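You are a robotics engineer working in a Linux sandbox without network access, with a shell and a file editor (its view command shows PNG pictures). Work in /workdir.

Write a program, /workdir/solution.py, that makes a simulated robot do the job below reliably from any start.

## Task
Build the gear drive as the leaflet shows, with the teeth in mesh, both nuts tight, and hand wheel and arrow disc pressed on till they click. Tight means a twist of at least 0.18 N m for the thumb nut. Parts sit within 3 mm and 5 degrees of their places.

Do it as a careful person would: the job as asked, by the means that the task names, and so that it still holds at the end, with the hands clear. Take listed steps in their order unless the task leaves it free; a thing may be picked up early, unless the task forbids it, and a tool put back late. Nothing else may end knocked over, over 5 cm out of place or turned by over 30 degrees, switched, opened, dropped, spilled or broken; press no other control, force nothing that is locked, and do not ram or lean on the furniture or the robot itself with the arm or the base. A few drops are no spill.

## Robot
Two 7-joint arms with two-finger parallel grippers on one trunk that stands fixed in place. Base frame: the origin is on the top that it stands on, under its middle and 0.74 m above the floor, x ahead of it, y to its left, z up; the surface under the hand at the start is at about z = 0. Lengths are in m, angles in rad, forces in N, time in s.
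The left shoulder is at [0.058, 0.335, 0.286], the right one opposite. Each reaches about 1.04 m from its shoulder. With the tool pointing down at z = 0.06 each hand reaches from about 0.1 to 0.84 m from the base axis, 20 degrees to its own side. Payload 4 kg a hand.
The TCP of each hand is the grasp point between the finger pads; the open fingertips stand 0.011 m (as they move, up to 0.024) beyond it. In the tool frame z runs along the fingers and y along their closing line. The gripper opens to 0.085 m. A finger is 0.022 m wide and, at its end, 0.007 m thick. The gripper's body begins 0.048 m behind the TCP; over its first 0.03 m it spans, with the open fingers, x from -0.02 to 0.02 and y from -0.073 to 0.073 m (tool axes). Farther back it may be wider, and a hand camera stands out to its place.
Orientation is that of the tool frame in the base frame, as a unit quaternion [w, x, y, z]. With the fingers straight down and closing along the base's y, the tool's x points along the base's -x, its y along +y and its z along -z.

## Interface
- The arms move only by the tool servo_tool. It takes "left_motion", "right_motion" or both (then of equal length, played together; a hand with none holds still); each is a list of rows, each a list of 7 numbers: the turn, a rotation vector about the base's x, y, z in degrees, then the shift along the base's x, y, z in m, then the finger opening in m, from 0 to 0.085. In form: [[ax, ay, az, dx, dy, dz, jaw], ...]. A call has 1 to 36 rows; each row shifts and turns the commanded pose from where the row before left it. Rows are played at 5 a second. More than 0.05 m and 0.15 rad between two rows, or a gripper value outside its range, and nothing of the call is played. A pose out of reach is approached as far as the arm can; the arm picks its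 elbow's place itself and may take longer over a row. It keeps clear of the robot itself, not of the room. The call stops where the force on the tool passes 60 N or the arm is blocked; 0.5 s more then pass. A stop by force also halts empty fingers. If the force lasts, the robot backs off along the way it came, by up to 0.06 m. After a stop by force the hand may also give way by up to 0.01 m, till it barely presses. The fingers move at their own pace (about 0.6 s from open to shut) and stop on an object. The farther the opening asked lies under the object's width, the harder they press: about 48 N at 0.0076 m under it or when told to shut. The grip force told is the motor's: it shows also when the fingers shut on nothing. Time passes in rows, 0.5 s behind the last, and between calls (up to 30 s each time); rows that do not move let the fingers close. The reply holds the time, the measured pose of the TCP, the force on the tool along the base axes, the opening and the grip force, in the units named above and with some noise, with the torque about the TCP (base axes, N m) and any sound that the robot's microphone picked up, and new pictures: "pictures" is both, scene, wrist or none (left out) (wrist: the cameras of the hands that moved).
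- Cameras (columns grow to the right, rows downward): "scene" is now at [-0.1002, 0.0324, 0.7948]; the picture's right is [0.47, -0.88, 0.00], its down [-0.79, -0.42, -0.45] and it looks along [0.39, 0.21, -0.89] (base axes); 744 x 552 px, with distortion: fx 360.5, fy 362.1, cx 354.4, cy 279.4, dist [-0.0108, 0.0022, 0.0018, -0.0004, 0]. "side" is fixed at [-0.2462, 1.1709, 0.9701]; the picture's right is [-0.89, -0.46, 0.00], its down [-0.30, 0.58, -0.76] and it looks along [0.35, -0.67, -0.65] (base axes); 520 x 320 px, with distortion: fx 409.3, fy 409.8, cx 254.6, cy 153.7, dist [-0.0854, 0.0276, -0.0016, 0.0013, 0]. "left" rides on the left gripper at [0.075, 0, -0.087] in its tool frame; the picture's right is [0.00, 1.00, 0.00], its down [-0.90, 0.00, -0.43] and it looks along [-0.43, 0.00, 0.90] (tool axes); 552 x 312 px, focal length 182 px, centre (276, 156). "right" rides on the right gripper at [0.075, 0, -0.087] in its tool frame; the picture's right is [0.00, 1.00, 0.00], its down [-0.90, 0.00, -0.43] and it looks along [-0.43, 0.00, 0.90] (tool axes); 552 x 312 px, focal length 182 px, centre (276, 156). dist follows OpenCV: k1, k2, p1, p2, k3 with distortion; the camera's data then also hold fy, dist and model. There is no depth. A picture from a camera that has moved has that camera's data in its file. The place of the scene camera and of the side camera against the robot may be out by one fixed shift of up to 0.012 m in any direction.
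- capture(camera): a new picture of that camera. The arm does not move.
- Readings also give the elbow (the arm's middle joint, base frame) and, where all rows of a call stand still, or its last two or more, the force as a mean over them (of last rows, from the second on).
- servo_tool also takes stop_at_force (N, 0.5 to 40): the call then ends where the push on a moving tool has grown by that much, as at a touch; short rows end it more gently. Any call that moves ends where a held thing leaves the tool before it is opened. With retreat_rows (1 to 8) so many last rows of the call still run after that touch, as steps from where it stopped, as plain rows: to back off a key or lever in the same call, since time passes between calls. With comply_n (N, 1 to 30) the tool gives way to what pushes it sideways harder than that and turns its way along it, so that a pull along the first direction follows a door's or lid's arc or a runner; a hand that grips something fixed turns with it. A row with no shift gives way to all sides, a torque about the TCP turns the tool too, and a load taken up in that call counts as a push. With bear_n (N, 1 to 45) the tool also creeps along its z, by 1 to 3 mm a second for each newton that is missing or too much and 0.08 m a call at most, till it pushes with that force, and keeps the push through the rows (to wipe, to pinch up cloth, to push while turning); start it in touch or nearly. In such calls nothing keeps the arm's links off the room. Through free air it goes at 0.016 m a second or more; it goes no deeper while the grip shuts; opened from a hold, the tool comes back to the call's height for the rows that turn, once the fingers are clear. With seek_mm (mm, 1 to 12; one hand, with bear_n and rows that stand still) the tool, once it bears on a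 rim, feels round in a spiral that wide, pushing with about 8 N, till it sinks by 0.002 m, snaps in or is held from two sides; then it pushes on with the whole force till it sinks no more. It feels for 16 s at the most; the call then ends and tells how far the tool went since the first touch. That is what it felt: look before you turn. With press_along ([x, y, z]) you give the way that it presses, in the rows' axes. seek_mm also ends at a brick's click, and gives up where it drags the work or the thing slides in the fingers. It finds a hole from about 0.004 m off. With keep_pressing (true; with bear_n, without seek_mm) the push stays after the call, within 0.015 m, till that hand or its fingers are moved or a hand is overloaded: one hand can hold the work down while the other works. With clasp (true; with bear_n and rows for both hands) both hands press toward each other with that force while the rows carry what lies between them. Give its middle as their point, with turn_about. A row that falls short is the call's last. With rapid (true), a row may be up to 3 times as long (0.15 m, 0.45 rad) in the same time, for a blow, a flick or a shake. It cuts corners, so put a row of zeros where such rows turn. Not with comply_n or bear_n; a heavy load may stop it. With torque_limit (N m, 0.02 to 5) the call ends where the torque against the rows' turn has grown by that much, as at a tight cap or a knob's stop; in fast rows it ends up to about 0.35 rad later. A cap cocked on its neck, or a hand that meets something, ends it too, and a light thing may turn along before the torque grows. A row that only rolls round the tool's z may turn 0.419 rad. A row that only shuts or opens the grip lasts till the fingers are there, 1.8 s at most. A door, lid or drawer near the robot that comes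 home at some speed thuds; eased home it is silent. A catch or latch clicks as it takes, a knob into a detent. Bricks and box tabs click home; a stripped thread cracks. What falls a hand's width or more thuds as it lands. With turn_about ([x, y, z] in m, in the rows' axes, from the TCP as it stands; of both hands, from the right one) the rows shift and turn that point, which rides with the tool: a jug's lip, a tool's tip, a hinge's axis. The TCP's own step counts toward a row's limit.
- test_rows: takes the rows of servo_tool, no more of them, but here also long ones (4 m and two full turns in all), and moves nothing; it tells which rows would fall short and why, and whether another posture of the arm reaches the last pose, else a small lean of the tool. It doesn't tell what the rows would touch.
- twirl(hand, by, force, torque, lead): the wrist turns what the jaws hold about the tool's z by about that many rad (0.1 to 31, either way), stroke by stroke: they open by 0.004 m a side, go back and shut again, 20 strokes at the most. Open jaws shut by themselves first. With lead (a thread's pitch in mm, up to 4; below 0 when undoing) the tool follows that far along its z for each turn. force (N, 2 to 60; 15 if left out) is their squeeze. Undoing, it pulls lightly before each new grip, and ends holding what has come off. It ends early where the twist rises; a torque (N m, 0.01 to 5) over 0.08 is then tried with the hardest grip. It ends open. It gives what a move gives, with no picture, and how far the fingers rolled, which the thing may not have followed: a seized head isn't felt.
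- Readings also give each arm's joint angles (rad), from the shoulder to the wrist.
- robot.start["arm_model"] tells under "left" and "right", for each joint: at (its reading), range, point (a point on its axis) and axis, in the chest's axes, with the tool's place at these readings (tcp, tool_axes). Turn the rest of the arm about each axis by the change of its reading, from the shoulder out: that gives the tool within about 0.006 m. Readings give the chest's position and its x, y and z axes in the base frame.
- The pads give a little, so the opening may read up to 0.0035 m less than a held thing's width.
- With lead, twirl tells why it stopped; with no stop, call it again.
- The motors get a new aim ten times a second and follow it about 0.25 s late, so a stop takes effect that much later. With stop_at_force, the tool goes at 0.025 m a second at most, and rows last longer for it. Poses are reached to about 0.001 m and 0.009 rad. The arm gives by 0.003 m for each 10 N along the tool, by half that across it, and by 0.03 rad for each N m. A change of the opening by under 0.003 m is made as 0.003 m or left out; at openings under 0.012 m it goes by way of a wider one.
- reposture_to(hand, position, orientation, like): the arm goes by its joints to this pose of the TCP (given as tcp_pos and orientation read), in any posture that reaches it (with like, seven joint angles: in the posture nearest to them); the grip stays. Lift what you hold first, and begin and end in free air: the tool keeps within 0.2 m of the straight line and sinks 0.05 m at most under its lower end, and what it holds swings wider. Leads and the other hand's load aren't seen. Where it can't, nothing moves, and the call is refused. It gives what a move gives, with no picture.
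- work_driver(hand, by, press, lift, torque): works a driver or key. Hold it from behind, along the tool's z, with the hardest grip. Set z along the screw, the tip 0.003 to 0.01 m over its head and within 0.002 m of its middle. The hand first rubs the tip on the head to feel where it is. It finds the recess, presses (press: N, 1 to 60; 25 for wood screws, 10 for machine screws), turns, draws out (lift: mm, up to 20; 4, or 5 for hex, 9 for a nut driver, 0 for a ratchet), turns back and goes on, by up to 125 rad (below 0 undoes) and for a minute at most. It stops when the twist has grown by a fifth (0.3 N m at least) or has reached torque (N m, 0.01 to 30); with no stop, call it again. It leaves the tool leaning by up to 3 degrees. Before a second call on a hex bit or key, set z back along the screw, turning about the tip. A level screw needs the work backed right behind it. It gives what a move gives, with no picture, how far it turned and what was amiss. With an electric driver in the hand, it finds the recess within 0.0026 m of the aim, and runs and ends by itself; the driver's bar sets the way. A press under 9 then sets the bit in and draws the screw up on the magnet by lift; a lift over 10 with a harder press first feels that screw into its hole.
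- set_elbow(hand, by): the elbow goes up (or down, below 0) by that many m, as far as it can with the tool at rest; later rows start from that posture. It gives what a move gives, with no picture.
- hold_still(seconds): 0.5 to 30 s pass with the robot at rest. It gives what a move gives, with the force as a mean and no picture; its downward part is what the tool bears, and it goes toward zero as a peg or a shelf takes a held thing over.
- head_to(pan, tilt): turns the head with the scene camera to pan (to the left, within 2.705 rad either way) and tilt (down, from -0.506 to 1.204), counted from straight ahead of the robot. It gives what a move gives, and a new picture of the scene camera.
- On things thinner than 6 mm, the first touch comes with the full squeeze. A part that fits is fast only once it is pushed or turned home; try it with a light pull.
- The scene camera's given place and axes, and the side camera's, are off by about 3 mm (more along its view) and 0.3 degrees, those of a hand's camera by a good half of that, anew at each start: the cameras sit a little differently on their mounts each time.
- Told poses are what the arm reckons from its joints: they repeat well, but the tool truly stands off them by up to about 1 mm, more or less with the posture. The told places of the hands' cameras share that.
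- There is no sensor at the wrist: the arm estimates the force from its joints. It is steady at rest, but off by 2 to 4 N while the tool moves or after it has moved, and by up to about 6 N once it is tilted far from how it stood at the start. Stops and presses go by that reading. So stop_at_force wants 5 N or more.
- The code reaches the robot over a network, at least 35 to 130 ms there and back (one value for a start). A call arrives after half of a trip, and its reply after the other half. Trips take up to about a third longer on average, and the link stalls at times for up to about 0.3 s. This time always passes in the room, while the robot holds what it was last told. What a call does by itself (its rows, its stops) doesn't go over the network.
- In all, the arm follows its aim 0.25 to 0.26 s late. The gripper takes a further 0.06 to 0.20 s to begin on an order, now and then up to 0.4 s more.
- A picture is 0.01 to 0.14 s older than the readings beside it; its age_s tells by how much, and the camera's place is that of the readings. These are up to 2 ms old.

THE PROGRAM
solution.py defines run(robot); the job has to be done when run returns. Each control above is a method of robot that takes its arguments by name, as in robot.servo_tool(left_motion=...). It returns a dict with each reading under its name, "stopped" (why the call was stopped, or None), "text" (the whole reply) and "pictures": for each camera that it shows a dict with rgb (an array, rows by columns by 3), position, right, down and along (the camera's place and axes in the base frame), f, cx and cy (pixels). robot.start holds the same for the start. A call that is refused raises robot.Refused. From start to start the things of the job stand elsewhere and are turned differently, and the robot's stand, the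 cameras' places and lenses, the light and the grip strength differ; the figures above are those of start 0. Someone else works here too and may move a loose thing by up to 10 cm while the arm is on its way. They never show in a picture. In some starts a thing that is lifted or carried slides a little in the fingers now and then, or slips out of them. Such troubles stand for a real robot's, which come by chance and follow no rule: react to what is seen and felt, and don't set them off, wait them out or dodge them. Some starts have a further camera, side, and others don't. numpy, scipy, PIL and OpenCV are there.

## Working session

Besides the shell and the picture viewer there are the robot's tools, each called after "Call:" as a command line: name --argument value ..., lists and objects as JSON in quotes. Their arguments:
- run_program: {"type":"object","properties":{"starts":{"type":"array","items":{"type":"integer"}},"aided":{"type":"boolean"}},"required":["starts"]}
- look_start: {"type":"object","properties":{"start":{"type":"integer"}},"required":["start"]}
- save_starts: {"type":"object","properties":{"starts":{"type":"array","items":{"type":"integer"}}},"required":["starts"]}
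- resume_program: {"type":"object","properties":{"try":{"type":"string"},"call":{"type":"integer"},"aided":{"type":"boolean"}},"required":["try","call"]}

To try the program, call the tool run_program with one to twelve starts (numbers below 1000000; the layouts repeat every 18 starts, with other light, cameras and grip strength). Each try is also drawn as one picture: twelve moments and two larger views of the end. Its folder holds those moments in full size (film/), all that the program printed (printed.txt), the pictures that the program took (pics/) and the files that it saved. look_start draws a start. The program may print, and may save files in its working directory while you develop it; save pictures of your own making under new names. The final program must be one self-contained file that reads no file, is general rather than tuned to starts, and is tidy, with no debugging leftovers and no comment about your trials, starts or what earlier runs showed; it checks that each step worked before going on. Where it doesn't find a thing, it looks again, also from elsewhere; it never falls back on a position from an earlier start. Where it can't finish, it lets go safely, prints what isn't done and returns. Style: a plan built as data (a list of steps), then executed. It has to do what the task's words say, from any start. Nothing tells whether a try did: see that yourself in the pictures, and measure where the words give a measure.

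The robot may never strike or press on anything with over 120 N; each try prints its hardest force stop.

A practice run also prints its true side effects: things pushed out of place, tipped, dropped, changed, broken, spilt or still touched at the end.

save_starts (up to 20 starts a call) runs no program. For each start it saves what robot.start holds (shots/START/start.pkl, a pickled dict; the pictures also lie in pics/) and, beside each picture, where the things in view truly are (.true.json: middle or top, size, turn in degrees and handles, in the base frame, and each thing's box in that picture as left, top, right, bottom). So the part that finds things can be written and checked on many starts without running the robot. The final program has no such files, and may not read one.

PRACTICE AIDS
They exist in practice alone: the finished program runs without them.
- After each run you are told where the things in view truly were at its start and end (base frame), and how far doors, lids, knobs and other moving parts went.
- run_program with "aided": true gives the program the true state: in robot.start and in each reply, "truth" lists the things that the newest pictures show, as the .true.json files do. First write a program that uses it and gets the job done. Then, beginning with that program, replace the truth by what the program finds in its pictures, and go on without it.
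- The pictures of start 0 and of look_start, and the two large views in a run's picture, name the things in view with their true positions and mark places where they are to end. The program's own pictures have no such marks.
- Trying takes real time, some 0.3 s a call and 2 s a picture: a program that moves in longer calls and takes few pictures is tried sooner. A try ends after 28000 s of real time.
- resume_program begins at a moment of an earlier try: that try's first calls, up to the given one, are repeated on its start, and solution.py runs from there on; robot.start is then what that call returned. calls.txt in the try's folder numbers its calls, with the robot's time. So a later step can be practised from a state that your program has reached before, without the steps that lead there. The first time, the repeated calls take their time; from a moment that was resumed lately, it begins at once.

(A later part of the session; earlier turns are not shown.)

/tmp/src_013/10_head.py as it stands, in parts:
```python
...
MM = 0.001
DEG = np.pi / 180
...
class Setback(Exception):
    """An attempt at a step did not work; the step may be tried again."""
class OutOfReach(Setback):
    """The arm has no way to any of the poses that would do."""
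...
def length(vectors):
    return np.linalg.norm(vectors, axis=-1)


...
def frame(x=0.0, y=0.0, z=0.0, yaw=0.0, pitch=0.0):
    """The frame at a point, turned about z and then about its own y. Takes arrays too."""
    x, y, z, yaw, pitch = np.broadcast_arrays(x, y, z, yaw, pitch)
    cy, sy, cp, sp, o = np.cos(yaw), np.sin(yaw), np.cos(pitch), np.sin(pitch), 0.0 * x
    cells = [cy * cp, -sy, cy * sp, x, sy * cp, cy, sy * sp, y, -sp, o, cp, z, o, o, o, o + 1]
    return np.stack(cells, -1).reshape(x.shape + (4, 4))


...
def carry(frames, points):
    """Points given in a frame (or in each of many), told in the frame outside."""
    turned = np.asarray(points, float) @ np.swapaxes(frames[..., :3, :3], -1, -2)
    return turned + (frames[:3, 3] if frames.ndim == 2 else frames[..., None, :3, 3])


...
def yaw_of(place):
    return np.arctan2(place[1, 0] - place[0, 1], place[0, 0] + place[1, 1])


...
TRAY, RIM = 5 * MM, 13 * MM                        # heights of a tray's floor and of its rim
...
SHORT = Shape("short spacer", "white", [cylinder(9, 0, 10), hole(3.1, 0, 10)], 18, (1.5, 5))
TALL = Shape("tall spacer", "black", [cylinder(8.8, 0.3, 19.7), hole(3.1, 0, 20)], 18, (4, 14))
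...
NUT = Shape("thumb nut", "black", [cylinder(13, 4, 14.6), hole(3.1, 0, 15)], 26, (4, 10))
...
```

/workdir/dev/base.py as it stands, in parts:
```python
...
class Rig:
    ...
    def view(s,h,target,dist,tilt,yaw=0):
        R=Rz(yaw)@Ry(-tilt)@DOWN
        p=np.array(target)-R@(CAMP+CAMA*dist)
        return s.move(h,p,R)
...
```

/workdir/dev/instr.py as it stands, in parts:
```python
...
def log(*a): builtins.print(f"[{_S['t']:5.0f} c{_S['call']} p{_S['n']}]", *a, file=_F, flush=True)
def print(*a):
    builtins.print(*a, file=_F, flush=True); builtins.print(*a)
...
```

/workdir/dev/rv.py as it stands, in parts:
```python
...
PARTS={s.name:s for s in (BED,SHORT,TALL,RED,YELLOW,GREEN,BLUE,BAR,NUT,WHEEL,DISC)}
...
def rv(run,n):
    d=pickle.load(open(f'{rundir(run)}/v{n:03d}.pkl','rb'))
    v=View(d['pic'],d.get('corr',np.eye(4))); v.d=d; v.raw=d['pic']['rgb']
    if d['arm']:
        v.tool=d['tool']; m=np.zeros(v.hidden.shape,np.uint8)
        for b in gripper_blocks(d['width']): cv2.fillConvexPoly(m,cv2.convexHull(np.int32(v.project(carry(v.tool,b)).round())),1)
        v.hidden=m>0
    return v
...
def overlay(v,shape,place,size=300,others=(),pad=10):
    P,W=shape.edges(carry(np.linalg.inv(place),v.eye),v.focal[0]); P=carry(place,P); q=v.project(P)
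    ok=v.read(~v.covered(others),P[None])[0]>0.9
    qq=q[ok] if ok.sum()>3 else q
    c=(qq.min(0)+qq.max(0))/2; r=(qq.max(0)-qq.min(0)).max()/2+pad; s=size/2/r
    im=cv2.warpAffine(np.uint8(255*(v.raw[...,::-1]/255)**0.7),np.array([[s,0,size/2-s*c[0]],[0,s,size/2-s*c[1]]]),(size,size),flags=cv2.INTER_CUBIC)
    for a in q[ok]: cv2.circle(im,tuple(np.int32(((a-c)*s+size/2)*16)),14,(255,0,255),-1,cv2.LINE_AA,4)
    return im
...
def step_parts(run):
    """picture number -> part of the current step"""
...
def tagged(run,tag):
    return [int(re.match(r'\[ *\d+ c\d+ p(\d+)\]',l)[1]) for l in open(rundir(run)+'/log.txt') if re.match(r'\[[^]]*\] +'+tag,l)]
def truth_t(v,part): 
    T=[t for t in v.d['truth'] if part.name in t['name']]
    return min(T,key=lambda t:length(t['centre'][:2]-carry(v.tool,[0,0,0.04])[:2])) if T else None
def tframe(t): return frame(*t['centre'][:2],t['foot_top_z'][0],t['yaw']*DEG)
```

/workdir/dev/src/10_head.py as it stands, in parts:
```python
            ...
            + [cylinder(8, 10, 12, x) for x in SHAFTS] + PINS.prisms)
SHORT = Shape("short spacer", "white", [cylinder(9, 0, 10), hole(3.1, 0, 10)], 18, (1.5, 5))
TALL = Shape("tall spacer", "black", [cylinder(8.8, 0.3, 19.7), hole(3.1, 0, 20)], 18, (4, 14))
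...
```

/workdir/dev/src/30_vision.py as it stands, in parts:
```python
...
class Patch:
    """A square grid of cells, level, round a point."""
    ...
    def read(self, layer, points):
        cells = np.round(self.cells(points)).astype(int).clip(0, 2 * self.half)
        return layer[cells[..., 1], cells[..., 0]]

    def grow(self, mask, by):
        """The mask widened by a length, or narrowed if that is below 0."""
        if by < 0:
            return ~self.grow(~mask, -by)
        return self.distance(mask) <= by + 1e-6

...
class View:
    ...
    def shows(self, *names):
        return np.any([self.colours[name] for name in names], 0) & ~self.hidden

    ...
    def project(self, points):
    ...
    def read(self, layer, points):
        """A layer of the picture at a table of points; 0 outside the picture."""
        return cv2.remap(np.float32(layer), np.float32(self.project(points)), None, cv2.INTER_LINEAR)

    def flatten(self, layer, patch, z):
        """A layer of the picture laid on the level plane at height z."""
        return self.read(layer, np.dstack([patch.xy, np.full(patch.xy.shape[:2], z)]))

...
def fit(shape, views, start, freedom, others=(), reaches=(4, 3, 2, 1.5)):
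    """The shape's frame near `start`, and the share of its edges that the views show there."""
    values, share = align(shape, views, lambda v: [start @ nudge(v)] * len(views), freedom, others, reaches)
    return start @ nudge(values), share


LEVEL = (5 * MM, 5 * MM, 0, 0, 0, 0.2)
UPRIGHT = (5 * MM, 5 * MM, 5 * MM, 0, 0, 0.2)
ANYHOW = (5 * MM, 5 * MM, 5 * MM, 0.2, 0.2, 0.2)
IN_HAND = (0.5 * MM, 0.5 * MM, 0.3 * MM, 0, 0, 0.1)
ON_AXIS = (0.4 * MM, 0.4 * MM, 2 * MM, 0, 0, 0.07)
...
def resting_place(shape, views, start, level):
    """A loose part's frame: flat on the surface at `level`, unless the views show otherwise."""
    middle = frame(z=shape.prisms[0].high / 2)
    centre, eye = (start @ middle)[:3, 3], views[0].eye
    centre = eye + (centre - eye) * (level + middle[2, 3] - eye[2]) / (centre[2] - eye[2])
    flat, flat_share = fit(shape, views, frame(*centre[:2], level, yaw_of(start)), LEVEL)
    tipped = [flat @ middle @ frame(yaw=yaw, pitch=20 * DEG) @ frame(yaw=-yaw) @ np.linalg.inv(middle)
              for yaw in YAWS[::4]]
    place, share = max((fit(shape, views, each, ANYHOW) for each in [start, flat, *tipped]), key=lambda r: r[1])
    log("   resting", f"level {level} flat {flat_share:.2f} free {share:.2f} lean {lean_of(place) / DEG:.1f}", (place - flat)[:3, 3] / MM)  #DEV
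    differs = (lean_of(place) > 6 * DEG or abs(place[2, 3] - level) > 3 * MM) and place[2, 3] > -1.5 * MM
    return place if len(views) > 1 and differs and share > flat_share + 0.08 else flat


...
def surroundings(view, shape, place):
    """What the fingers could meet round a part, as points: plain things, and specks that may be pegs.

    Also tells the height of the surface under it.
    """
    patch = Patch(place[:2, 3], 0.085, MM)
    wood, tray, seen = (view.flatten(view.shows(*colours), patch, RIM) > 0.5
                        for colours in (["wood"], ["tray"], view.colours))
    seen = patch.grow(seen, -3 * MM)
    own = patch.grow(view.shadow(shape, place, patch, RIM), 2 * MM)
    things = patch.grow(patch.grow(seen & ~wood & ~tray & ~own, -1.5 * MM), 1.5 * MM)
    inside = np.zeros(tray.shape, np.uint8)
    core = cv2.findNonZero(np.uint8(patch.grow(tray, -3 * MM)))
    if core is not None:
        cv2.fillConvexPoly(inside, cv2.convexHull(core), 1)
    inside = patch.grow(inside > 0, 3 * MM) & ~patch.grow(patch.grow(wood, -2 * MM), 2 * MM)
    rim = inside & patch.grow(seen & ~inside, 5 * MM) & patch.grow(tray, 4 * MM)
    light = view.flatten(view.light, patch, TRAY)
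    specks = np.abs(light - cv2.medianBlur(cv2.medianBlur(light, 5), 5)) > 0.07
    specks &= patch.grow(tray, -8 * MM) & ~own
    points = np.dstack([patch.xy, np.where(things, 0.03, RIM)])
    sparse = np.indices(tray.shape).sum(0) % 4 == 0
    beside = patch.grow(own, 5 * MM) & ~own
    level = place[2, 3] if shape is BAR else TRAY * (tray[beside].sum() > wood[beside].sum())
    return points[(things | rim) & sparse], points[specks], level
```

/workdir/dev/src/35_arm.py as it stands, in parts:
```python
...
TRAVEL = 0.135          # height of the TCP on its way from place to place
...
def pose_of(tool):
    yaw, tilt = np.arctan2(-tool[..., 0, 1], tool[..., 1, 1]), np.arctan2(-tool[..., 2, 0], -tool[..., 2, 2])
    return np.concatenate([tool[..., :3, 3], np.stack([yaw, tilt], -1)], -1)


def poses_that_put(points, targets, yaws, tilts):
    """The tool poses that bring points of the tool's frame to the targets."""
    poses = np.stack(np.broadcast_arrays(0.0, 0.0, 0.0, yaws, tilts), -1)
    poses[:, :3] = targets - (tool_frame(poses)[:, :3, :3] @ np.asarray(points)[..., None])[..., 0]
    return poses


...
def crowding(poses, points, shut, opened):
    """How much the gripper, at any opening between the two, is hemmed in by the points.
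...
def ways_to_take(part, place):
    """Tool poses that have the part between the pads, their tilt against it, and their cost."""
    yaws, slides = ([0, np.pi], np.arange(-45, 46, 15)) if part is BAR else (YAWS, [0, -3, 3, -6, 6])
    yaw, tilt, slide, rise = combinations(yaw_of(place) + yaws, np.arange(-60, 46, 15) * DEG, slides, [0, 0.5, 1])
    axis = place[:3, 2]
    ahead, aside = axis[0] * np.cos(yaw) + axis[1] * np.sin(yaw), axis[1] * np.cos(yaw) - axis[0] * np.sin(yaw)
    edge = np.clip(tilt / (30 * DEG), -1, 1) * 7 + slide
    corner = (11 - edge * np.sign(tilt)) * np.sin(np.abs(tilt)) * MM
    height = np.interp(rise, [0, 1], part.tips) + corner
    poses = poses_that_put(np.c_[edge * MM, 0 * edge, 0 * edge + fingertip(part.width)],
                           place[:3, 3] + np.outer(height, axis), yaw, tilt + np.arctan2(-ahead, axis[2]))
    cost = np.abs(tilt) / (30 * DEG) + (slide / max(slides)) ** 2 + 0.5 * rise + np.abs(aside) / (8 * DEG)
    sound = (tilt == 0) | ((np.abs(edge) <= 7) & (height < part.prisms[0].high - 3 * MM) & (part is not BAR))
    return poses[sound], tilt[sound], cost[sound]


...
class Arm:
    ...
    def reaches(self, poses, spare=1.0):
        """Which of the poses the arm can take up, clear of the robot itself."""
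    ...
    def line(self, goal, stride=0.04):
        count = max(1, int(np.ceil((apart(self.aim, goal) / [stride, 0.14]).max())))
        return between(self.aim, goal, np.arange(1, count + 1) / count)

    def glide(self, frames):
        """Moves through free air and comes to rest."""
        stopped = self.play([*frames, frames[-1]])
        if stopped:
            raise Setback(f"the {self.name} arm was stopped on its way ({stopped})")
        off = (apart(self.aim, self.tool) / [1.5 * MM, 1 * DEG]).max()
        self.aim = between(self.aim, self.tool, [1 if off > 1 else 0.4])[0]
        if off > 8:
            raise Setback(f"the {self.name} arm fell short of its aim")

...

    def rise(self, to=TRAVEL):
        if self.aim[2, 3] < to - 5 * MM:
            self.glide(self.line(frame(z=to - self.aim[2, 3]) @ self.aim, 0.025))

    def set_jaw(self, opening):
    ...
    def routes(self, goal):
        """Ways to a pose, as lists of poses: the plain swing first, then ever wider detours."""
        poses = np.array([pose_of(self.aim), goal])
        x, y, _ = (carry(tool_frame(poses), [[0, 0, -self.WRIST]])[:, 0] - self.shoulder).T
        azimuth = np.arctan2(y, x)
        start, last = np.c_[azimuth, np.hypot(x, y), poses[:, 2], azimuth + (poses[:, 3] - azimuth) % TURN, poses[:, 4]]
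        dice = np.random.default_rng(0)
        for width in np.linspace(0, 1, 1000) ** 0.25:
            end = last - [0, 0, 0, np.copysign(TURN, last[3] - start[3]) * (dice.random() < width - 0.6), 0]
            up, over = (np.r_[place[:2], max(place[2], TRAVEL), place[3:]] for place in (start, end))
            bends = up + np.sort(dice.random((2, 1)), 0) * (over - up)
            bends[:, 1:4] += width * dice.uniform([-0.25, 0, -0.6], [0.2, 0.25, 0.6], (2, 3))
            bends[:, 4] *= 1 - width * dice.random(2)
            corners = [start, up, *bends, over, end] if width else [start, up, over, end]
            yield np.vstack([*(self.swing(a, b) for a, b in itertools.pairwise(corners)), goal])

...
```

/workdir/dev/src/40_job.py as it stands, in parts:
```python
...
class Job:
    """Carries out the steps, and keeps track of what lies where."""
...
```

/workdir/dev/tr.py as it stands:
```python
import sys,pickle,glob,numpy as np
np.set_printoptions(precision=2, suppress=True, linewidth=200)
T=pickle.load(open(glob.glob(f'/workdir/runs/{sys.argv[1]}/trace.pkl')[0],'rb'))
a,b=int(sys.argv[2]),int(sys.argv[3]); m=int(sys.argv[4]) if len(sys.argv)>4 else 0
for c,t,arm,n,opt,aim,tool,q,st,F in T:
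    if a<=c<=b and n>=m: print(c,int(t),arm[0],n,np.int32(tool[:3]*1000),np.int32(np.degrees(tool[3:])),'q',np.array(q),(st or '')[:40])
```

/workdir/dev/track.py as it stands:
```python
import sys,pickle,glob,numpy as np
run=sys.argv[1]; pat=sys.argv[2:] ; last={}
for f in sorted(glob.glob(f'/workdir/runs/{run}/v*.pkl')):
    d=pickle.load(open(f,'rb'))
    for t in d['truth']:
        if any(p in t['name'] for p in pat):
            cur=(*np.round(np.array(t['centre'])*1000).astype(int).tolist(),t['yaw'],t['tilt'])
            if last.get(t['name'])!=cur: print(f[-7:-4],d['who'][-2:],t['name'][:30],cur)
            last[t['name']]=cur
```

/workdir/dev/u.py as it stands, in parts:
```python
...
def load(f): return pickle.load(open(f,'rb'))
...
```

View /tmp/a.png

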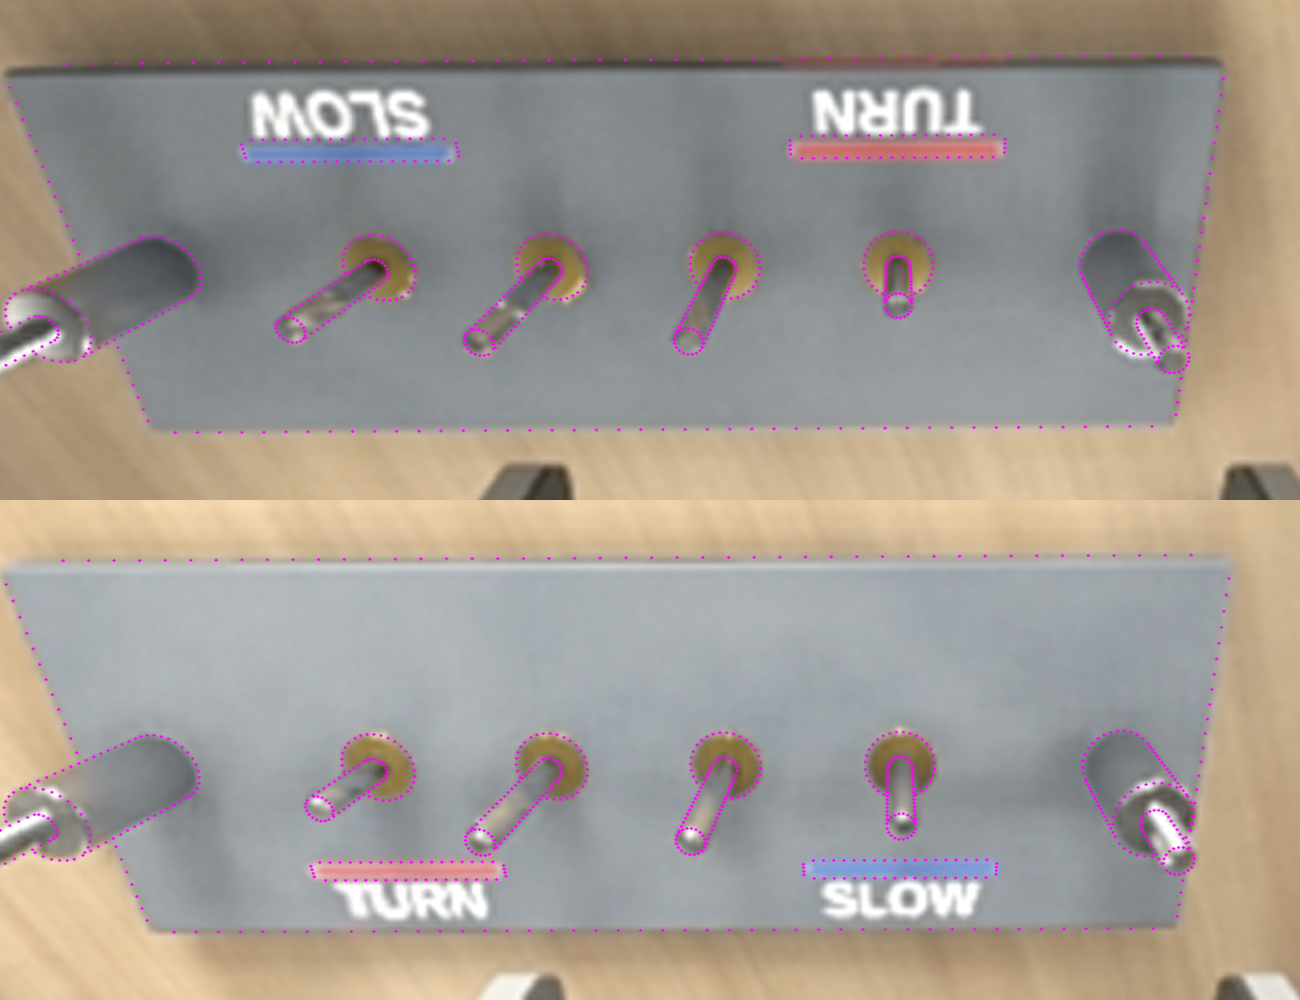

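```bash
cd /workdir && cat > /tmp/d.py <<'E'
exec(open('/workdir/dev/rv.py').read())
import os
rows=[]
for run in sorted(os.path.basename(d) for d in glob.glob('/workdir/runs/01[34]*')):
    if run in ('013_start31','013_start33'): continue
    sp=step_parts(run)
    for n in tagged(run,'again'):
        part=sp[n]; v=rv(run,n); v0=rv(run,n-1); t=truth_t(v,part)
        if t is None or 'look_at' not in v0.d['who'][-1] or 5<t['tilt']<175: continue
        if not any(length(np.array(u['centre'])-t['centre'])<0.002 for u in v0.d['truth']): continue
        pose=pose_of(v.tool); h=np.array([np.cos(pose[3]),np.sin(pose[3])])
        out=[]
        for fz in (0,0.05,0.1,0.2,0.5):
            p,s=fit(part,[v0,v],tframe(t),(5*MM,5*MM,fz*MM,0,0,.2)); out+=[[(p[:2,3]-t['centre'][:2])@h/MM,(p[2,3]-t['foot_top_z'][0])/MM,s]]
        rows.append((round(pose[4]/DEG/15)*15,part.name,run,n,np.array(out).T))
for tilt in sorted({r[0] for r in rows}):
    A=np.array([r[4] for r in rows if r[0]==tilt])
    print(tilt,len(A),'x mean',A.mean(0)[0],'sd',A.std(0)[0],'z mean',A.mean(0)[1],'sd',A.std(0)[1])
    if abs(tilt)>=30:
        for r in rows:
            if r[0]==tilt: print('    ',r[1],r[2][4:],r[3],r[4][0],r[4][1])
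for name in PARTS:
    A=np.array([r[4] for r in rows if r[1]==name and abs(r[0])<20])
    if len(A): print(name,len(A),'x',A.mean(0)[0],A.std(0)[0],'z',A.mean(0)[1],A.std(0)[1])
E
python /tmp/d.py
```

```text
-30 2 x mean [-0.41 -0.41 -0.4  -0.41 -0.41] sd [0.09 0.09 0.09 0.08 0.09] z mean [0.   0.   0.01 0.05 0.23] sd [0.   0.   0.02 0.06 0.25]
     yellow double gear start34 34 [-0.49 -0.5  -0.5  -0.49 -0.5 ] [0.   0.01 0.03 0.11 0.48]
     hand wheel start25 70 [-0.32 -0.31 -0.31 -0.33 -0.33] [ 0.   -0.   -0.   -0.01 -0.02]
-15 16 x mean [-0.19 -0.19 -0.19 -0.19 -0.18] sd [0.64 0.64 0.64 0.64 0.65] z mean [ 0.   -0.   -0.01 -0.02 -0.1 ] sd [0.   0.   0.01 0.02 0.09]
0 180 x mean [-0.2  -0.2  -0.2  -0.19 -0.15] sd [0.57 0.57 0.57 0.57 0.58] z mean [ 0.   -0.   -0.02 -0.06 -0.2 ] sd [0.   0.01 0.04 0.13 0.32]
15 35 x mean [-0.44 -0.44 -0.42 -0.39 -0.26] sd [0.59 0.59 0.59 0.61 0.59] z mean [ 0.   -0.01 -0.03 -0.11 -0.36] sd [0.   0.01 0.04 0.12 0.3 ]
30 11 x mean [-0.57 -0.56 -0.57 -0.56 -0.41] sd [0.54 0.54 0.53 0.51 0.58] z mean [ 0.   -0.01 -0.02 -0.1  -0.39] sd [0.   0.   0.02 0.07 0.31]
     tall spacer start20 15 [-1.14 -1.13 -1.13 -1.09 -0.96] [ 0.   -0.01 -0.03 -0.1  -0.33]
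     thumb nut start24 55 [-0.2  -0.17 -0.17 -0.03  0.41] [ 0.   -0.01 -0.06 -0.21 -0.75]
     thumb nut start24 63 [-0.32 -0.3  -0.28 -0.21 -0.03] [ 0.   -0.01 -0.03 -0.11 -0.38]
     short spacer start26 30 [-0.61 -0.61 -0.6  -0.6  -0.53] [ 0.   -0.01 -0.02 -0.09 -0.25]
     short spacer start34 39 [-0.21 -0.2  -0.18 -0.2  -0.11] [ 0.   -0.01 -0.03 -0.12 -0.43]
     short spacer start22 43 [-1.73 -1.71 -1.7  -1.68 -1.51] [ 0.   -0.01 -0.02 -0.09 -0.34]
     thumb nut start23 61 [0.34 0.37 0.3  0.09 0.44] [ 0.   -0.01 -0.04 -0.19 -1.02]
     tall spacer start29 15 [-0.2  -0.21 -0.24 -0.25 -0.1 ] [ 0.   -0.01 -0.04 -0.16 -0.71]
     short spacer start44 30 [-0.76 -0.76 -0.77 -0.74 -0.7 ] [ 0.   -0.   -0.01 -0.04 -0.08]
     blue gear start44 40 [-1.02 -1.02 -1.02 -1.03 -1.06] [0.   0.   0.02 0.04 0.07]
     thumb nut start49 62 [-0.45 -0.45 -0.49 -0.43 -0.41] [ 0.   -0.   -0.   -0.02 -0.05]
45 4 x mean [-0.98 -0.97 -0.95 -0.89 -0.69] sd [0.96 0.94 0.94 0.9  0.75] z mean [ 0.   -0.01 -0.03 -0.11 -0.32] sd [0.   0.   0.01 0.06 0.2 ]
     short spacer start27 10 [-0.3  -0.3  -0.27 -0.2   0.01] [ 0.   -0.01 -0.04 -0.12 -0.41]
     short spacer start35 30 [-0.54 -0.54 -0.53 -0.51 -0.48] [ 0.   -0.01 -0.02 -0.07 -0.18]
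     thumb nut start35 53 [-0.45 -0.45 -0.44 -0.41 -0.34] [ 0.   -0.   -0.01 -0.04 -0.1 ]
     thumb nut start53 62 [-2.63 -2.59 -2.58 -2.44 -1.95] [ 0.   -0.01 -0.05 -0.2  -0.6 ]
short spacer 39 x [-0.25 -0.25 -0.25 -0.23 -0.19] [0.51 0.51 0.51 0.51 0.51] z [ 0.   -0.   -0.01 -0.04 -0.21] [0.   0.   0.01 0.04 0.17]
tall spacer 18 x [-0.33 -0.33 -0.33 -0.31 -0.26] [0.46 0.47 0.47 0.47 0.47] z [ 0.   -0.   -0.01 -0.04 -0.2 ] [0.   0.   0.01 0.04 0.14]
red pinion 22 x [-0.13 -0.13 -0.13 -0.12 -0.09] [0.55 0.55 0.55 0.55 0.56] z [ 0.   -0.   -0.01 -0.05 -0.23] [0.   0.   0.01 0.04 0.19]
yellow double gear 19 x [-0.22 -0.21 -0.21 -0.2  -0.18] [0.59 0.59 0.6  0.61 0.64] z [ 0.   -0.   -0.02 -0.05 -0.1 ] [0.   0.02 0.06 0.18 0.37]
green double gear 20 x [-0.34 -0.34 -0.33 -0.3  -0.25] [0.45 0.45 0.45 0.46 0.48] z [ 0.   -0.01 -0.05 -0.15 -0.31] [0.   0.02 0.06 0.19 0.41]
blue gear 20 x [-0.37 -0.37 -0.36 -0.34 -0.29] [0.47 0.48 0.49 0.52 0.57] z [ 0.   -0.01 -0.03 -0.1  -0.23] [0.   0.02 0.06 0.18 0.42]
bridge bar 20 x [0.07 0.07 0.06 0.06 0.05] [0.72 0.72 0.71 0.71 0.7 ] z [0.   0.01 0.02 0.05 0.12] [0.   0.01 0.04 0.12 0.26]
thumb nut 35 x [-0.27 -0.27 -0.26 -0.24 -0.12] [0.75 0.75 0.75 0.75 0.69] z [ 0.   -0.   -0.02 -0.07 -0.31] [0.   0.   0.01 0.05 0.23]
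hand wheel 18 x [-0.31 -0.31 -0.3  -0.27 -0.19] [0.57 0.57 0.57 0.58 0.59] z [ 0.   -0.01 -0.05 -0.17 -0.43] [0.   0.01 0.03 0.11 0.27]
arrow disc 20 x [-0.23 -0.23 -0.22 -0.2  -0.16] [0.48 0.48 0.48 0.49 0.5 ] z [ 0.   -0.   -0.02 -0.06 -0.2 ] [0.   0.01 0.03 0.11 0.32]
```

```bash
cd /workdir && cat > /tmp/a.py <<'E'
exec(open('/workdir/dev/rv.py').read())
ims=[];ims2=[]
run='014_start53'
for n in (61,62,63,64):
    v=rv(run,n); t=truth_t(v,NUT); T=tframe(t)
    p,s=fit(NUT,[v],T,(2*MM,2*MM,2*MM,0,0,0))
    print(n,(p-T)[:3,3]/MM,round(s,2))
    ims.append(overlay(v,NUT,T))
run='014_start22'
for n in (34,35,36,42):
    v=rv(run,n); t=min([t for t in v.d['truth'] if 'short' in t['name']],key=lambda t:length(np.array(t['centre'][:2])-[.19,.35]))
    things,specks,level=surroundings(v,SHORT,tframe(t)); c=v.project(np.array(t['centre'])); s=2
    im=cv2.warpAffine(np.uint8(v.raw[...,::-1]),np.array([[s,0,150-s*c[0]],[0,s,150-s*c[1]]]),(300,300),flags=cv2.INTER_CUBIC)
    for p in (v.project(things*[1,1,0]+[0,0,RIM])-c)*s+[150,150]: cv2.circle(im,tuple(np.int32(p)),0,(255,0,255),-1)
    ims2.append(im)
cv2.imwrite('/tmp/a.png',np.vstack([np.hstack(ims),np.hstack(ims2)]))
E
python /tmp/a.py; python dev/track.py 014_start22 "gear tray"; grep -B7 "forced" runs/014_start2[29]/log.txt | cut -c25-250 | grep -v test_rows
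```

```text
61 [ 1.02 -1.14 -1.02] 0.85
62 [ 1.1  -1.39 -0.85] 0.71
63 [ 0.54 -0.1   0.55] 0.56
64 [ 1.41  0.66 -0.13] 0.66
004 ['find_bed', 'look_at'] gear tray (330, 340, 6, -90.0, 0)
038 ['find', 'look_at'] gear tray (331, 340, 6, -90.0, 0)
042 ['find', 'look_at'] gear tray (332, 341, 6, -90.0, 0)
-[   91 c106 p16]    no route right [ 0.2  0.3  0.1 -0.6 -0.3] [ 0.1 -0.7  0.3  1.7  0. ]
-[   99 c107 p16]    !! time_s: 98.9 left_tcp_pos: [0.1934, 0.6966, 0.2961] left_orientation: [0.0, 0.82, 0.572, 0.0] left_force: [-1.2, -0.7, 1.9] left_wrist_torque: [0.16, -0.14, 0.15] left_width: 0.0851 left_finger_force:
:[  106 c108 p16]    forced park right

-[    0 c18 p0]    no route left [ 0.4  0.3  0.3 -0.  -0. ] [0.1 0.7 0.3 4.6 0. ]
:[   10 c20 p0]    forced park left
```

View /tmp/a.png

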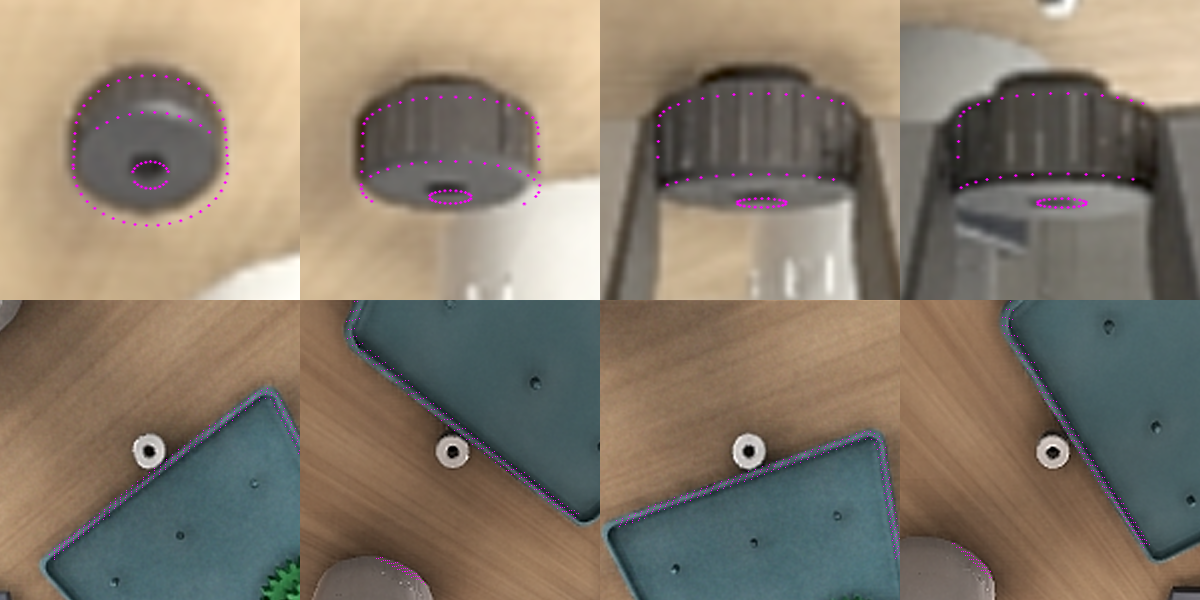

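```bash
cd /workdir && cat > /tmp/g.py <<'E'
exec(open('/workdir/dev/rv.py').read())
import json,os
L={}
for run in sorted(glob.glob('/workdir/runs/01[234]*')):
    k=int(run.split('start')[1])%18
    if k in L: continue
    T={}
    for n in range(1,12):
        d=pickle.load(open(f'{run}/v{n:03d}.pkl','rb'))
        for t in d['truth']:
            if not any(length(np.array(u['centre'])-t['centre'])<0.012 for u in T.get(t['name'],[])) and len(T.get(t['name'],[]))<(2 if t['name'] in('short spacer','thumb nut') else 1): T.setdefault(t['name'],[]).append(t)
    L[k]=T
pickle.dump(L,open('/workdir/dev/layouts.pkl','wb'))
F=lambda t: frame(*t['centre'][:2],0,(t['yaw']+90)*DEG)
for k in sorted(L):
    T=L[k]; g,f=F(T['gear tray'][0]),F(T['fittings tray'][0])
    rel=lambda fr,names:[tuple(np.int32(carry(np.linalg.inv(fr),t['centre'])[:2]*1000).tolist()) for nm in names for t in T.get(nm,[])]
    print(k,np.int32(g[:2,3]*1000),int(yaw_of(g)/DEG),rel(g,['short spacer','tall spacer']),rel(f,['thumb nut','orange hand wheel','black arrow disc']),rel(g,['gear drive bed']),T['gear drive bed'][0]['yaw']-int(yaw_of(g)/DEG))
E
python /tmp/g.py
```

```text
0 [330 540] 0 [(-176, -50), (-192, 1), (-110, 61)] [(-219, -39), (-228, 69), (108, 65), (5, 11)] [(-27, -217)] -154.0
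1 [330 240] 0 [(-189, -76), (-278, -40), (-171, -24)] [(-208, 59), (-192, -29), (104, 62), (0, 37)] [(-77, -268)] -91.0
2 [330 540] 0 [(-136, -58), (-154, 12), (-249, -44)] [(-236, 44), (-96, 81), (92, 48), (-11, 34)] [(-49, -241)] -2.0
3 [330 240] 0 [(-172, -71), (-95, -28), (-203, -2)] [(-255, 81), (-150, 86), (72, 14), (-24, 68)] [(-83, -196)] -171.0
4 [330 340] 0 [(-135, 13), (-85, 0), (-155, -69)] [(-181, 71), (-121, 11), (40, 34), (-40, 1)] [(-46, -229)] -38.0
5 [330 240] 0 [(-134, -36), (-217, -17), (-171, -46)] [(-115, 67), (-201, -48), (98, 65), (-45, 69)] [(-66, -196)] -170.0
6 [544 431] -45 [(-169, 1), (-194, -54), (-108, -9)] [(-209, 87), (-120, 67), (97, 22), (14, 21)] [(3, -256)] 63.0Traceback (most recent call last):
  File "/tmp/g.py", line 16, in <module>
    T=L[k]; g,f=F(T['gear tray'][0]),F(T['fittings tray'][0])
                                       ~^^^^^^^^^^^^^^^^^
KeyError: 'fittings tray'
```

```bash
cd /workdir && cat > dev/synth.py <<'E'
exec(open('/workdir/dev/rv.py').read())
class R: pass
r=R(); r.start=pickle.load(open('/workdir/shots/0/start.pkl','rb')); job=Job(r)
rng=np.random.default_rng(int(sys.argv[1]))
res=[]
for i in range(int(sys.argv[2])):
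    part=[SHORT,SHORT,TALL,NUT,NUT][i%5]
    x0=rng.choice([.33,.33,.33,.28]); y0=rng.choice([.14,.19,.24,.24,.29,.34,.44,.54])
    if part is NUT: c=np.array([x0+.015,y0-.53]); h=np.array([.14,.095]); p=rng.uniform([-.26,-.05],[-.09,.09])
    else: c=np.array([x0,y0]); h=np.array([.125,.085]); p=rng.uniform([-.28,-.08],[-.08,.1])
    d=np.abs(p)-h; k=d.argmax(); R_=part.radius+0.0005
    if -R_-.004<d[k]<R_:
        p[k]=np.sign(p[k])*(h[k]+(R_ if d[k]>-.002 else -R_-.004))
    inside=(np.abs(p)<h).all()
    if inside: p=np.clip(p,-h+R_+.004,h-R_-.004)
    g=Patch(c+p,.06,2*MM).xy.reshape(-1,2); m=(np.abs(g-c)-h).max(1); rim=g[(m<0)&(m>-.005)]
    things=np.c_[rim,np.full(len(rim),RIM)]
    place=frame(*(c+p),TRAY*inside)
    if min(length(place[:2,3]-q) for q in ([0,0],[.06,.33],[.06,-.33]))<0.075: continue
    poses,_,costs=ways_to_take(part,place); out=[]
    for arm in job.arms:
        stops = poses_that_put([0, 0, 0.035], poses[:, :3], poses[:, 3], poses[:, 4])
        able=arm.reaches(poses)&arm.reaches(stops)
        out.append(crowding(poses[able],things,part.width,part.width+.014).min() if able.any() else 99)
    res.append(min(out))
    if min(out)>1: print(part.name,np.int32(place[:3,3]*1000),np.int32((np.abs(p)-h)*1000),np.array(out))
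res=np.array(res); print(len(res),[(t,(res>t).sum()) for t in (0.3,1,2,4,50)])
E
(python dev/synth.py 1 300 > /tmp/s1.txt & python dev/synth.py 2 300 > /tmp/s2.txt; wait); cat /tmp/s1.txt /tmp/s2.txt; python - <<'E'
import pickle,numpy as np
L=pickle.load(open('/workdir/dev/layouts.pkl','rb'))
print(sorted(round(min(np.hypot(*(np.array(t['centre'][:2])-q)) for q in ([0,0],[.06,.33],[.06,-.33])),3).item() for T in L.values() for n in ('short spacer','tall spacer','thumb nut') for t in T.get(n,[]))[:14])
E
```

```text
short spacer [218 249   5] [-13 -25] [1.42 1.14]
short spacer [227 310   5] [-22 -14] [2.83 2.83]
short spacer [168 468   5] [-13 -13] [2.86 2.86]
267 [(0.3, np.int64(3)), (1, np.int64(3)), (2, np.int64(2)), (4, np.int64(0)), (50, np.int64(0))]
short spacer [218 508   5] [-13 -16] [2.86 2.86]
short spacer [218 268   5] [-13 -13] [2.86 2.86]
short spacer [171 175   5] [-16 -20] [2.86 2.69]
257 [(0.3, np.int64(5)), (1, np.int64(3)), (2, np.int64(3)), (4, np.int64(0)), (50, np.int64(0))]
[0.078, 0.081, 0.083, 0.091, 0.093, 0.093, 0.094, 0.094, 0.098, 0.1, 0.106, 0.108, 0.11, 0.114]
```

```bash
cd /workdir && grep -n "forced" runs/014_start22/log.txt; awk '/ p1[3-6]\]/' runs/014_start22/log.txt | grep -v -E "resting|truth|again" | sed -E 's/row [0-9, ]* \(/(/; s/\(1 is at the shoulder\)//; s/hand would fall short//' | cut -c1-190 | awk '{k=$0; sub(/^\[[^]]*\] */,"",k); k=substr(k,1,40); if(k!=last) print; last=k}' | head -40; python dev/tr.py 014_start22 38 112
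```

```text
108:[  106 c108 p16]    forced park right
[   79 c42 p13]    inspect [-0.1 -0.2 -0.3] 0.0 share 0.61 0.66
[   79 c42 p13] == mount the tall spacer at +60 mm
[   79 c42 p13]    hits 0.6 [(0.87, 176, 278), (0.44, -24, 567), (0.4, -31, 549), (0.37, 265, -418), (0.34, 272, -437)]
[   83 c44 p13]    at right [230.  237.7 139.8] [324.   0.] cost 0.14 room 0.035
[   83 c45 p14]    near [(0.8, 174, 271, 2)]
[   85 c47 p14]    at right [184.3 264.2  64.1] [324. -15.] cost 0.50 room 0.035
[   90 c51 p16]    grip [-5.9  0.  30.2] [-5.6  0.3 30.3] w 0.0179 share 0.49
[   91 c52 p16]    !! time_s: 91.3 left_tcp_pos: [0.1934, 0.6966, 0.2961] left_orientation: [0.0, 0.82, 0.572, 0.0] left_force: [-1.2, -0.6, 2.1] left_wrist_torque: [0.17, -0.14, 0.15] left_
[   91 c53 p16]    test_rows: [ 0.3  0.1  0.  -0.7 -0.3] right : (row 1: the arm would meet the other arm; short by 0.004 m and 0.0 rad; another posture of the arm reaches the last pose)
[   91 c58 p16]    no route right [ 0.2  0.3  0.1 -0.6 -0.3] [ 0.3  0.1  0.1 -0.7 -0.3]
[   91 c59 p16]    test_rows: [ 0.3  0.1  0.  -1.  -0.3] right : (row 1: the arm would meet the other arm; short by 0.004 m and 0.0 rad; another posture of the arm reaches the last pose)
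[   91 c64 p16]    no route right [ 0.2  0.3  0.1 -0.6 -0.3] [ 0.3  0.1  0.1 -1.  -0.3]
[   91 c65 p16]    test_rows: [ 0.3  0.1  0.  -0.3 -0.3] right : (row 1: the arm would meet the other arm; short by 0.004 m and 0.0 rad; another posture of the arm reaches the last pose)
[   91 c70 p16]    no route right [ 0.2  0.3  0.1 -0.6 -0.3] [ 0.3  0.1  0.1 -0.3 -0.3]
[   91 c71 p16]    test_rows: [ 0.3  0.1  0.   2.5 -0.3] right : (row 1: the arm would meet the other arm; short by 0.004 m and 0.0 rad; another posture of the arm reaches the last pose)
[   91 c76 p16]    no route right [ 0.2  0.3  0.1 -0.6 -0.3] [ 0.3  0.1  0.1  2.5 -0.3]
[   91 c77 p16]    test_rows: [ 0.3  0.1  0.  -0.  -0.3] right : (row 1: the arm would meet the other arm; short by 0.004 m and 0.0 rad; another posture of the arm reaches the last pose)
[   91 c82 p16]    no route right [ 0.2  0.3  0.1 -0.6 -0.3] [ 0.3  0.1  0.1 -0.  -0.3]
[   91 c83 p16]    test_rows: [ 0.3  0.1  0.  -1.3 -0.3] right : (row 1: the arm would meet the other arm; short by 0.004 m and 0.0 rad; another posture of the arm reaches the last pose)
[   91 c88 p16]    no route right [ 0.2  0.3  0.1 -0.6 -0.3] [ 0.3  0.1  0.1 -1.3 -0.3]
[   91 c89 p16]    test_rows: [ 0.2 -0.7  0.3  1.9 -0. ] right : (row 1: the arm would meet the other arm; short by 0.004 m and 0.0 rad; another posture of the arm reaches the last pose)
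[   91 c94 p16]    no route right [ 0.2  0.3  0.1 -0.6 -0.3] [ 0.2 -0.7  0.3  1.9  0. ]
[   91 c95 p16]    test_rows: [ 0.3 -0.6  0.3  2.2 -0. ] right : (row 1: the arm would meet the other arm; short by 0.004 m and 0.0 rad; another posture of the arm reaches the last pose)
[   91 c100 p16]    no route right [ 0.2  0.3  0.1 -0.6 -0.3] [ 0.3 -0.6  0.3  2.2  0. ]
[   91 c101 p16]    test_rows: [ 0.1 -0.7  0.3  1.7 -0. ] right : (row 1: the arm would meet the other arm; short by 0.004 m and 0.0 rad; another posture of the arm reaches the last pose)
[   91 c106 p16]    no route right [ 0.2  0.3  0.1 -0.6 -0.3] [ 0.1 -0.7  0.3  1.7  0. ]
[   99 c107 p16]    !! time_s: 98.9 left_tcp_pos: [0.1934, 0.6966, 0.2961] left_orientation: [0.0, 0.82, 0.572, 0.0] left_force: [-1.2, -0.7, 1.9] left_wrist_torque: [0.16, -0.14, 0.15] left
[  106 c108 p16]    forced park right
[  114 c110 p16]    at right [333.3  72.4  86.2] [-37.5 -15.1] cost 0.01 room 0.035
38 71 r 2 [300  98  87] [-37   0] q [ 1.05  0.68 -0.    1.66 -0.    0.81  1.43] 
39 76 r 18 [299  98  37] [-37   0] q [ 1.07  0.76  0.02  1.69 -0.02  0.69  1.44] 
40 77 r 1 [300  98  35] [-37   0] q [ 1.07  0.77  0.02  1.69 -0.02  0.68  1.44] 
41 78 r 5 [300  98 135] [-37   0] q [ 1.05  0.6  -0.    1.61  0.    0.93  1.43] 
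44 82 r 7 [230 237 139] [-36   0] q [ 1.28  0.81  0.    1.17 -0.    1.17  1.24] 
47 85 r 6 [184 264  63] [-35 -15] q [ 1.17  0.9  -0.13  1.32 -0.2   0.86  1.4 ] 
49 88 r 12 [176 269  30] [-35 -15] q [ 1.18  0.95 -0.14  1.32 -0.19  0.8   1.4 ] 
50 89 r 1 [177 270  30] [-35 -15] q [ 1.18  0.95 -0.14  1.32 -0.19  0.8   1.39] 
52 91 r 6 [176 270 130] [-35 -14] q [ 1.18  0.82 -0.14  1.24 -0.17  1.01  1.33] 
107 98 r 6 [176 269 131] [-35 -15] q [ 1.18  0.81 -0.14  1.24 -0.17  1.01  1.33] 
110 113 r 33 [333  72  86] [-37 -14] q [ 0.29  0.9  -0.91  1.66  0.55  0.89  1.17] 
112 115 r 2 [333  71  85] [-37 -14] q [ 0.29  0.91 -0.91  1.66  0.55  0.88  1.17] 
```

```bash
cd /workdir && cp -r dev/src /tmp/src_014 && python - <<'E'
import sys; sys.path.insert(0,'dev'); from ed import *
sub('''    def rise(self, to=TRAVEL):
        if self.aim[2, 3] < to - 5 * MM:
            self.glide(self.line(frame(z=to - self.aim[2, 3]) @ self.aim, 0.025))
''','''    def rise(self):
        """Goes straight up to the height for travel, or as far as the arm can."""
        if self.aim[2, 3] < TRAVEL - 5 * MM:
            with suppress(OutOfReach):
                self.glide(self.line(frame(z=TRAVEL - self.aim[2, 3]) @ self.aim, 0.025))
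''')
sub('''            raise Setback(f"the {self.name} arm fell short of its aim")''','''            raise OutOfReach(f"the {self.name} arm fell short of its aim")''')
sub('''            bends[:, 4] *= 1 - width * dice.random(2)
''','''            bends[:, 4] *= 1 - width * dice.random(2)
            up[:2] += width * dice.uniform(-1, 1, 2) * [0.1, 0.04]
''')
sub('''    wood, tray, seen = (view.flatten(view.shows(*colours), patch, RIM) > 0.5
                        for colours in (["wood"], ["tray"], view.colours))
    seen = patch.grow(seen, -3 * MM)
''','''    wood, tray, seen = (view.flatten(view.shows(*colours), patch, RIM) > 0.5
                        for colours in (["wood"], ["tray"], view.colours))
    wood |= view.flatten(view.shows("wood"), patch, 3 * MM) > 0.5
    seen = patch.grow(seen, -3 * MM)
''')
sub('18, (1.5, 5))','18, (1.5, 7.5))')
sub('slides, [0, 0.5, 1])','slides, [0, 0.3, 0.6, 1])')
sub('+ 0.5 * rise + np.abs(aside)','+ 1.2 * rise ** 2 + np.abs(aside)')
sub('''frame(*centre[:2], level, yaw_of(start)), LEVEL)''','''frame(*centre[:2], level, yaw_of(start)), ABOUT_LEVEL)''')
sub('''UPRIGHT = (5''','''ABOUT_LEVEL = (5 * MM, 5 * MM, 0.8 * MM, 0, 0, 0.2)
UPRIGHT = (5''')
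sub('IN_HAND = (0.5 * MM, 0.5 * MM, 0.3 * MM, 0, 0, 0.1)','IN_HAND = (0.6 * MM, 0.6 * MM, 0.4 * MM, 0, 0, 0.1)')
E
grep -n "rise(" dev/src/*.py | head -20; python dev/synth.py 1 300; python - <<'E'
import re,glob,numpy as np
for f in sorted(glob.glob('/workdir/runs/014*/log.txt')):
    out=[]; step=''
    for l in open(f):
        if '==' in l: step=l.split('== ')[1].strip()[10:22]
        m=re.search(r'grip check \[([^]]*)\] ([0-9.]*) w ([0-9.]*) share ([0-9.]*) slid \[([^]]*)\] ([0-9.]*)',l)
        if m:
            s=np.array(m[5].split(),float)
            if abs(s[2])>2 or float(m[2])>2.5 or float(m[4])<0.3: out.append(f"{step}: rot {m[2]} w {m[3]} sh {m[4]} z {s[2]} {m[6]}")
        if 'thud' in l: out.append('THUD '+step)
    if out: print(f.split('/')[3],' | '.join(out))
E
```

```text
dev/src/35_arm.py:217:    def rise(self):
dev/src/40_job.py:68:            arm.rise()
dev/src/40_job.py:428:        arm.rise()
dev/src/40_job.py:502:        arm.rise()
short spacer [218 249   5] [-13 -25] [1.42 1.14]
short spacer [227 310   5] [-22 -14] [3.88 1.72]
short spacer [168 468   5] [-13 -13] [3.06 3.66]
267 [(0.3, np.int64(3)), (1, np.int64(3)), (2, np.int64(1)), (4, np.int64(0)), (50, np.int64(0))]
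014_start18 short spacer: rot 0.0 w 0.018 sh 0.58 z 2.1 0.65
014_start23 THUD blue gear at | bridge bar a: rot 0.1 w 0.026 sh 0.45 z 3.0 0.79 | thumb nut at: rot 0.0 w 0.026 sh 0.30 z 2.3 0.69
014_start28 red pinion a: rot 2.0 w 0.0149 sh 0.38 z -4.0 0.37
```

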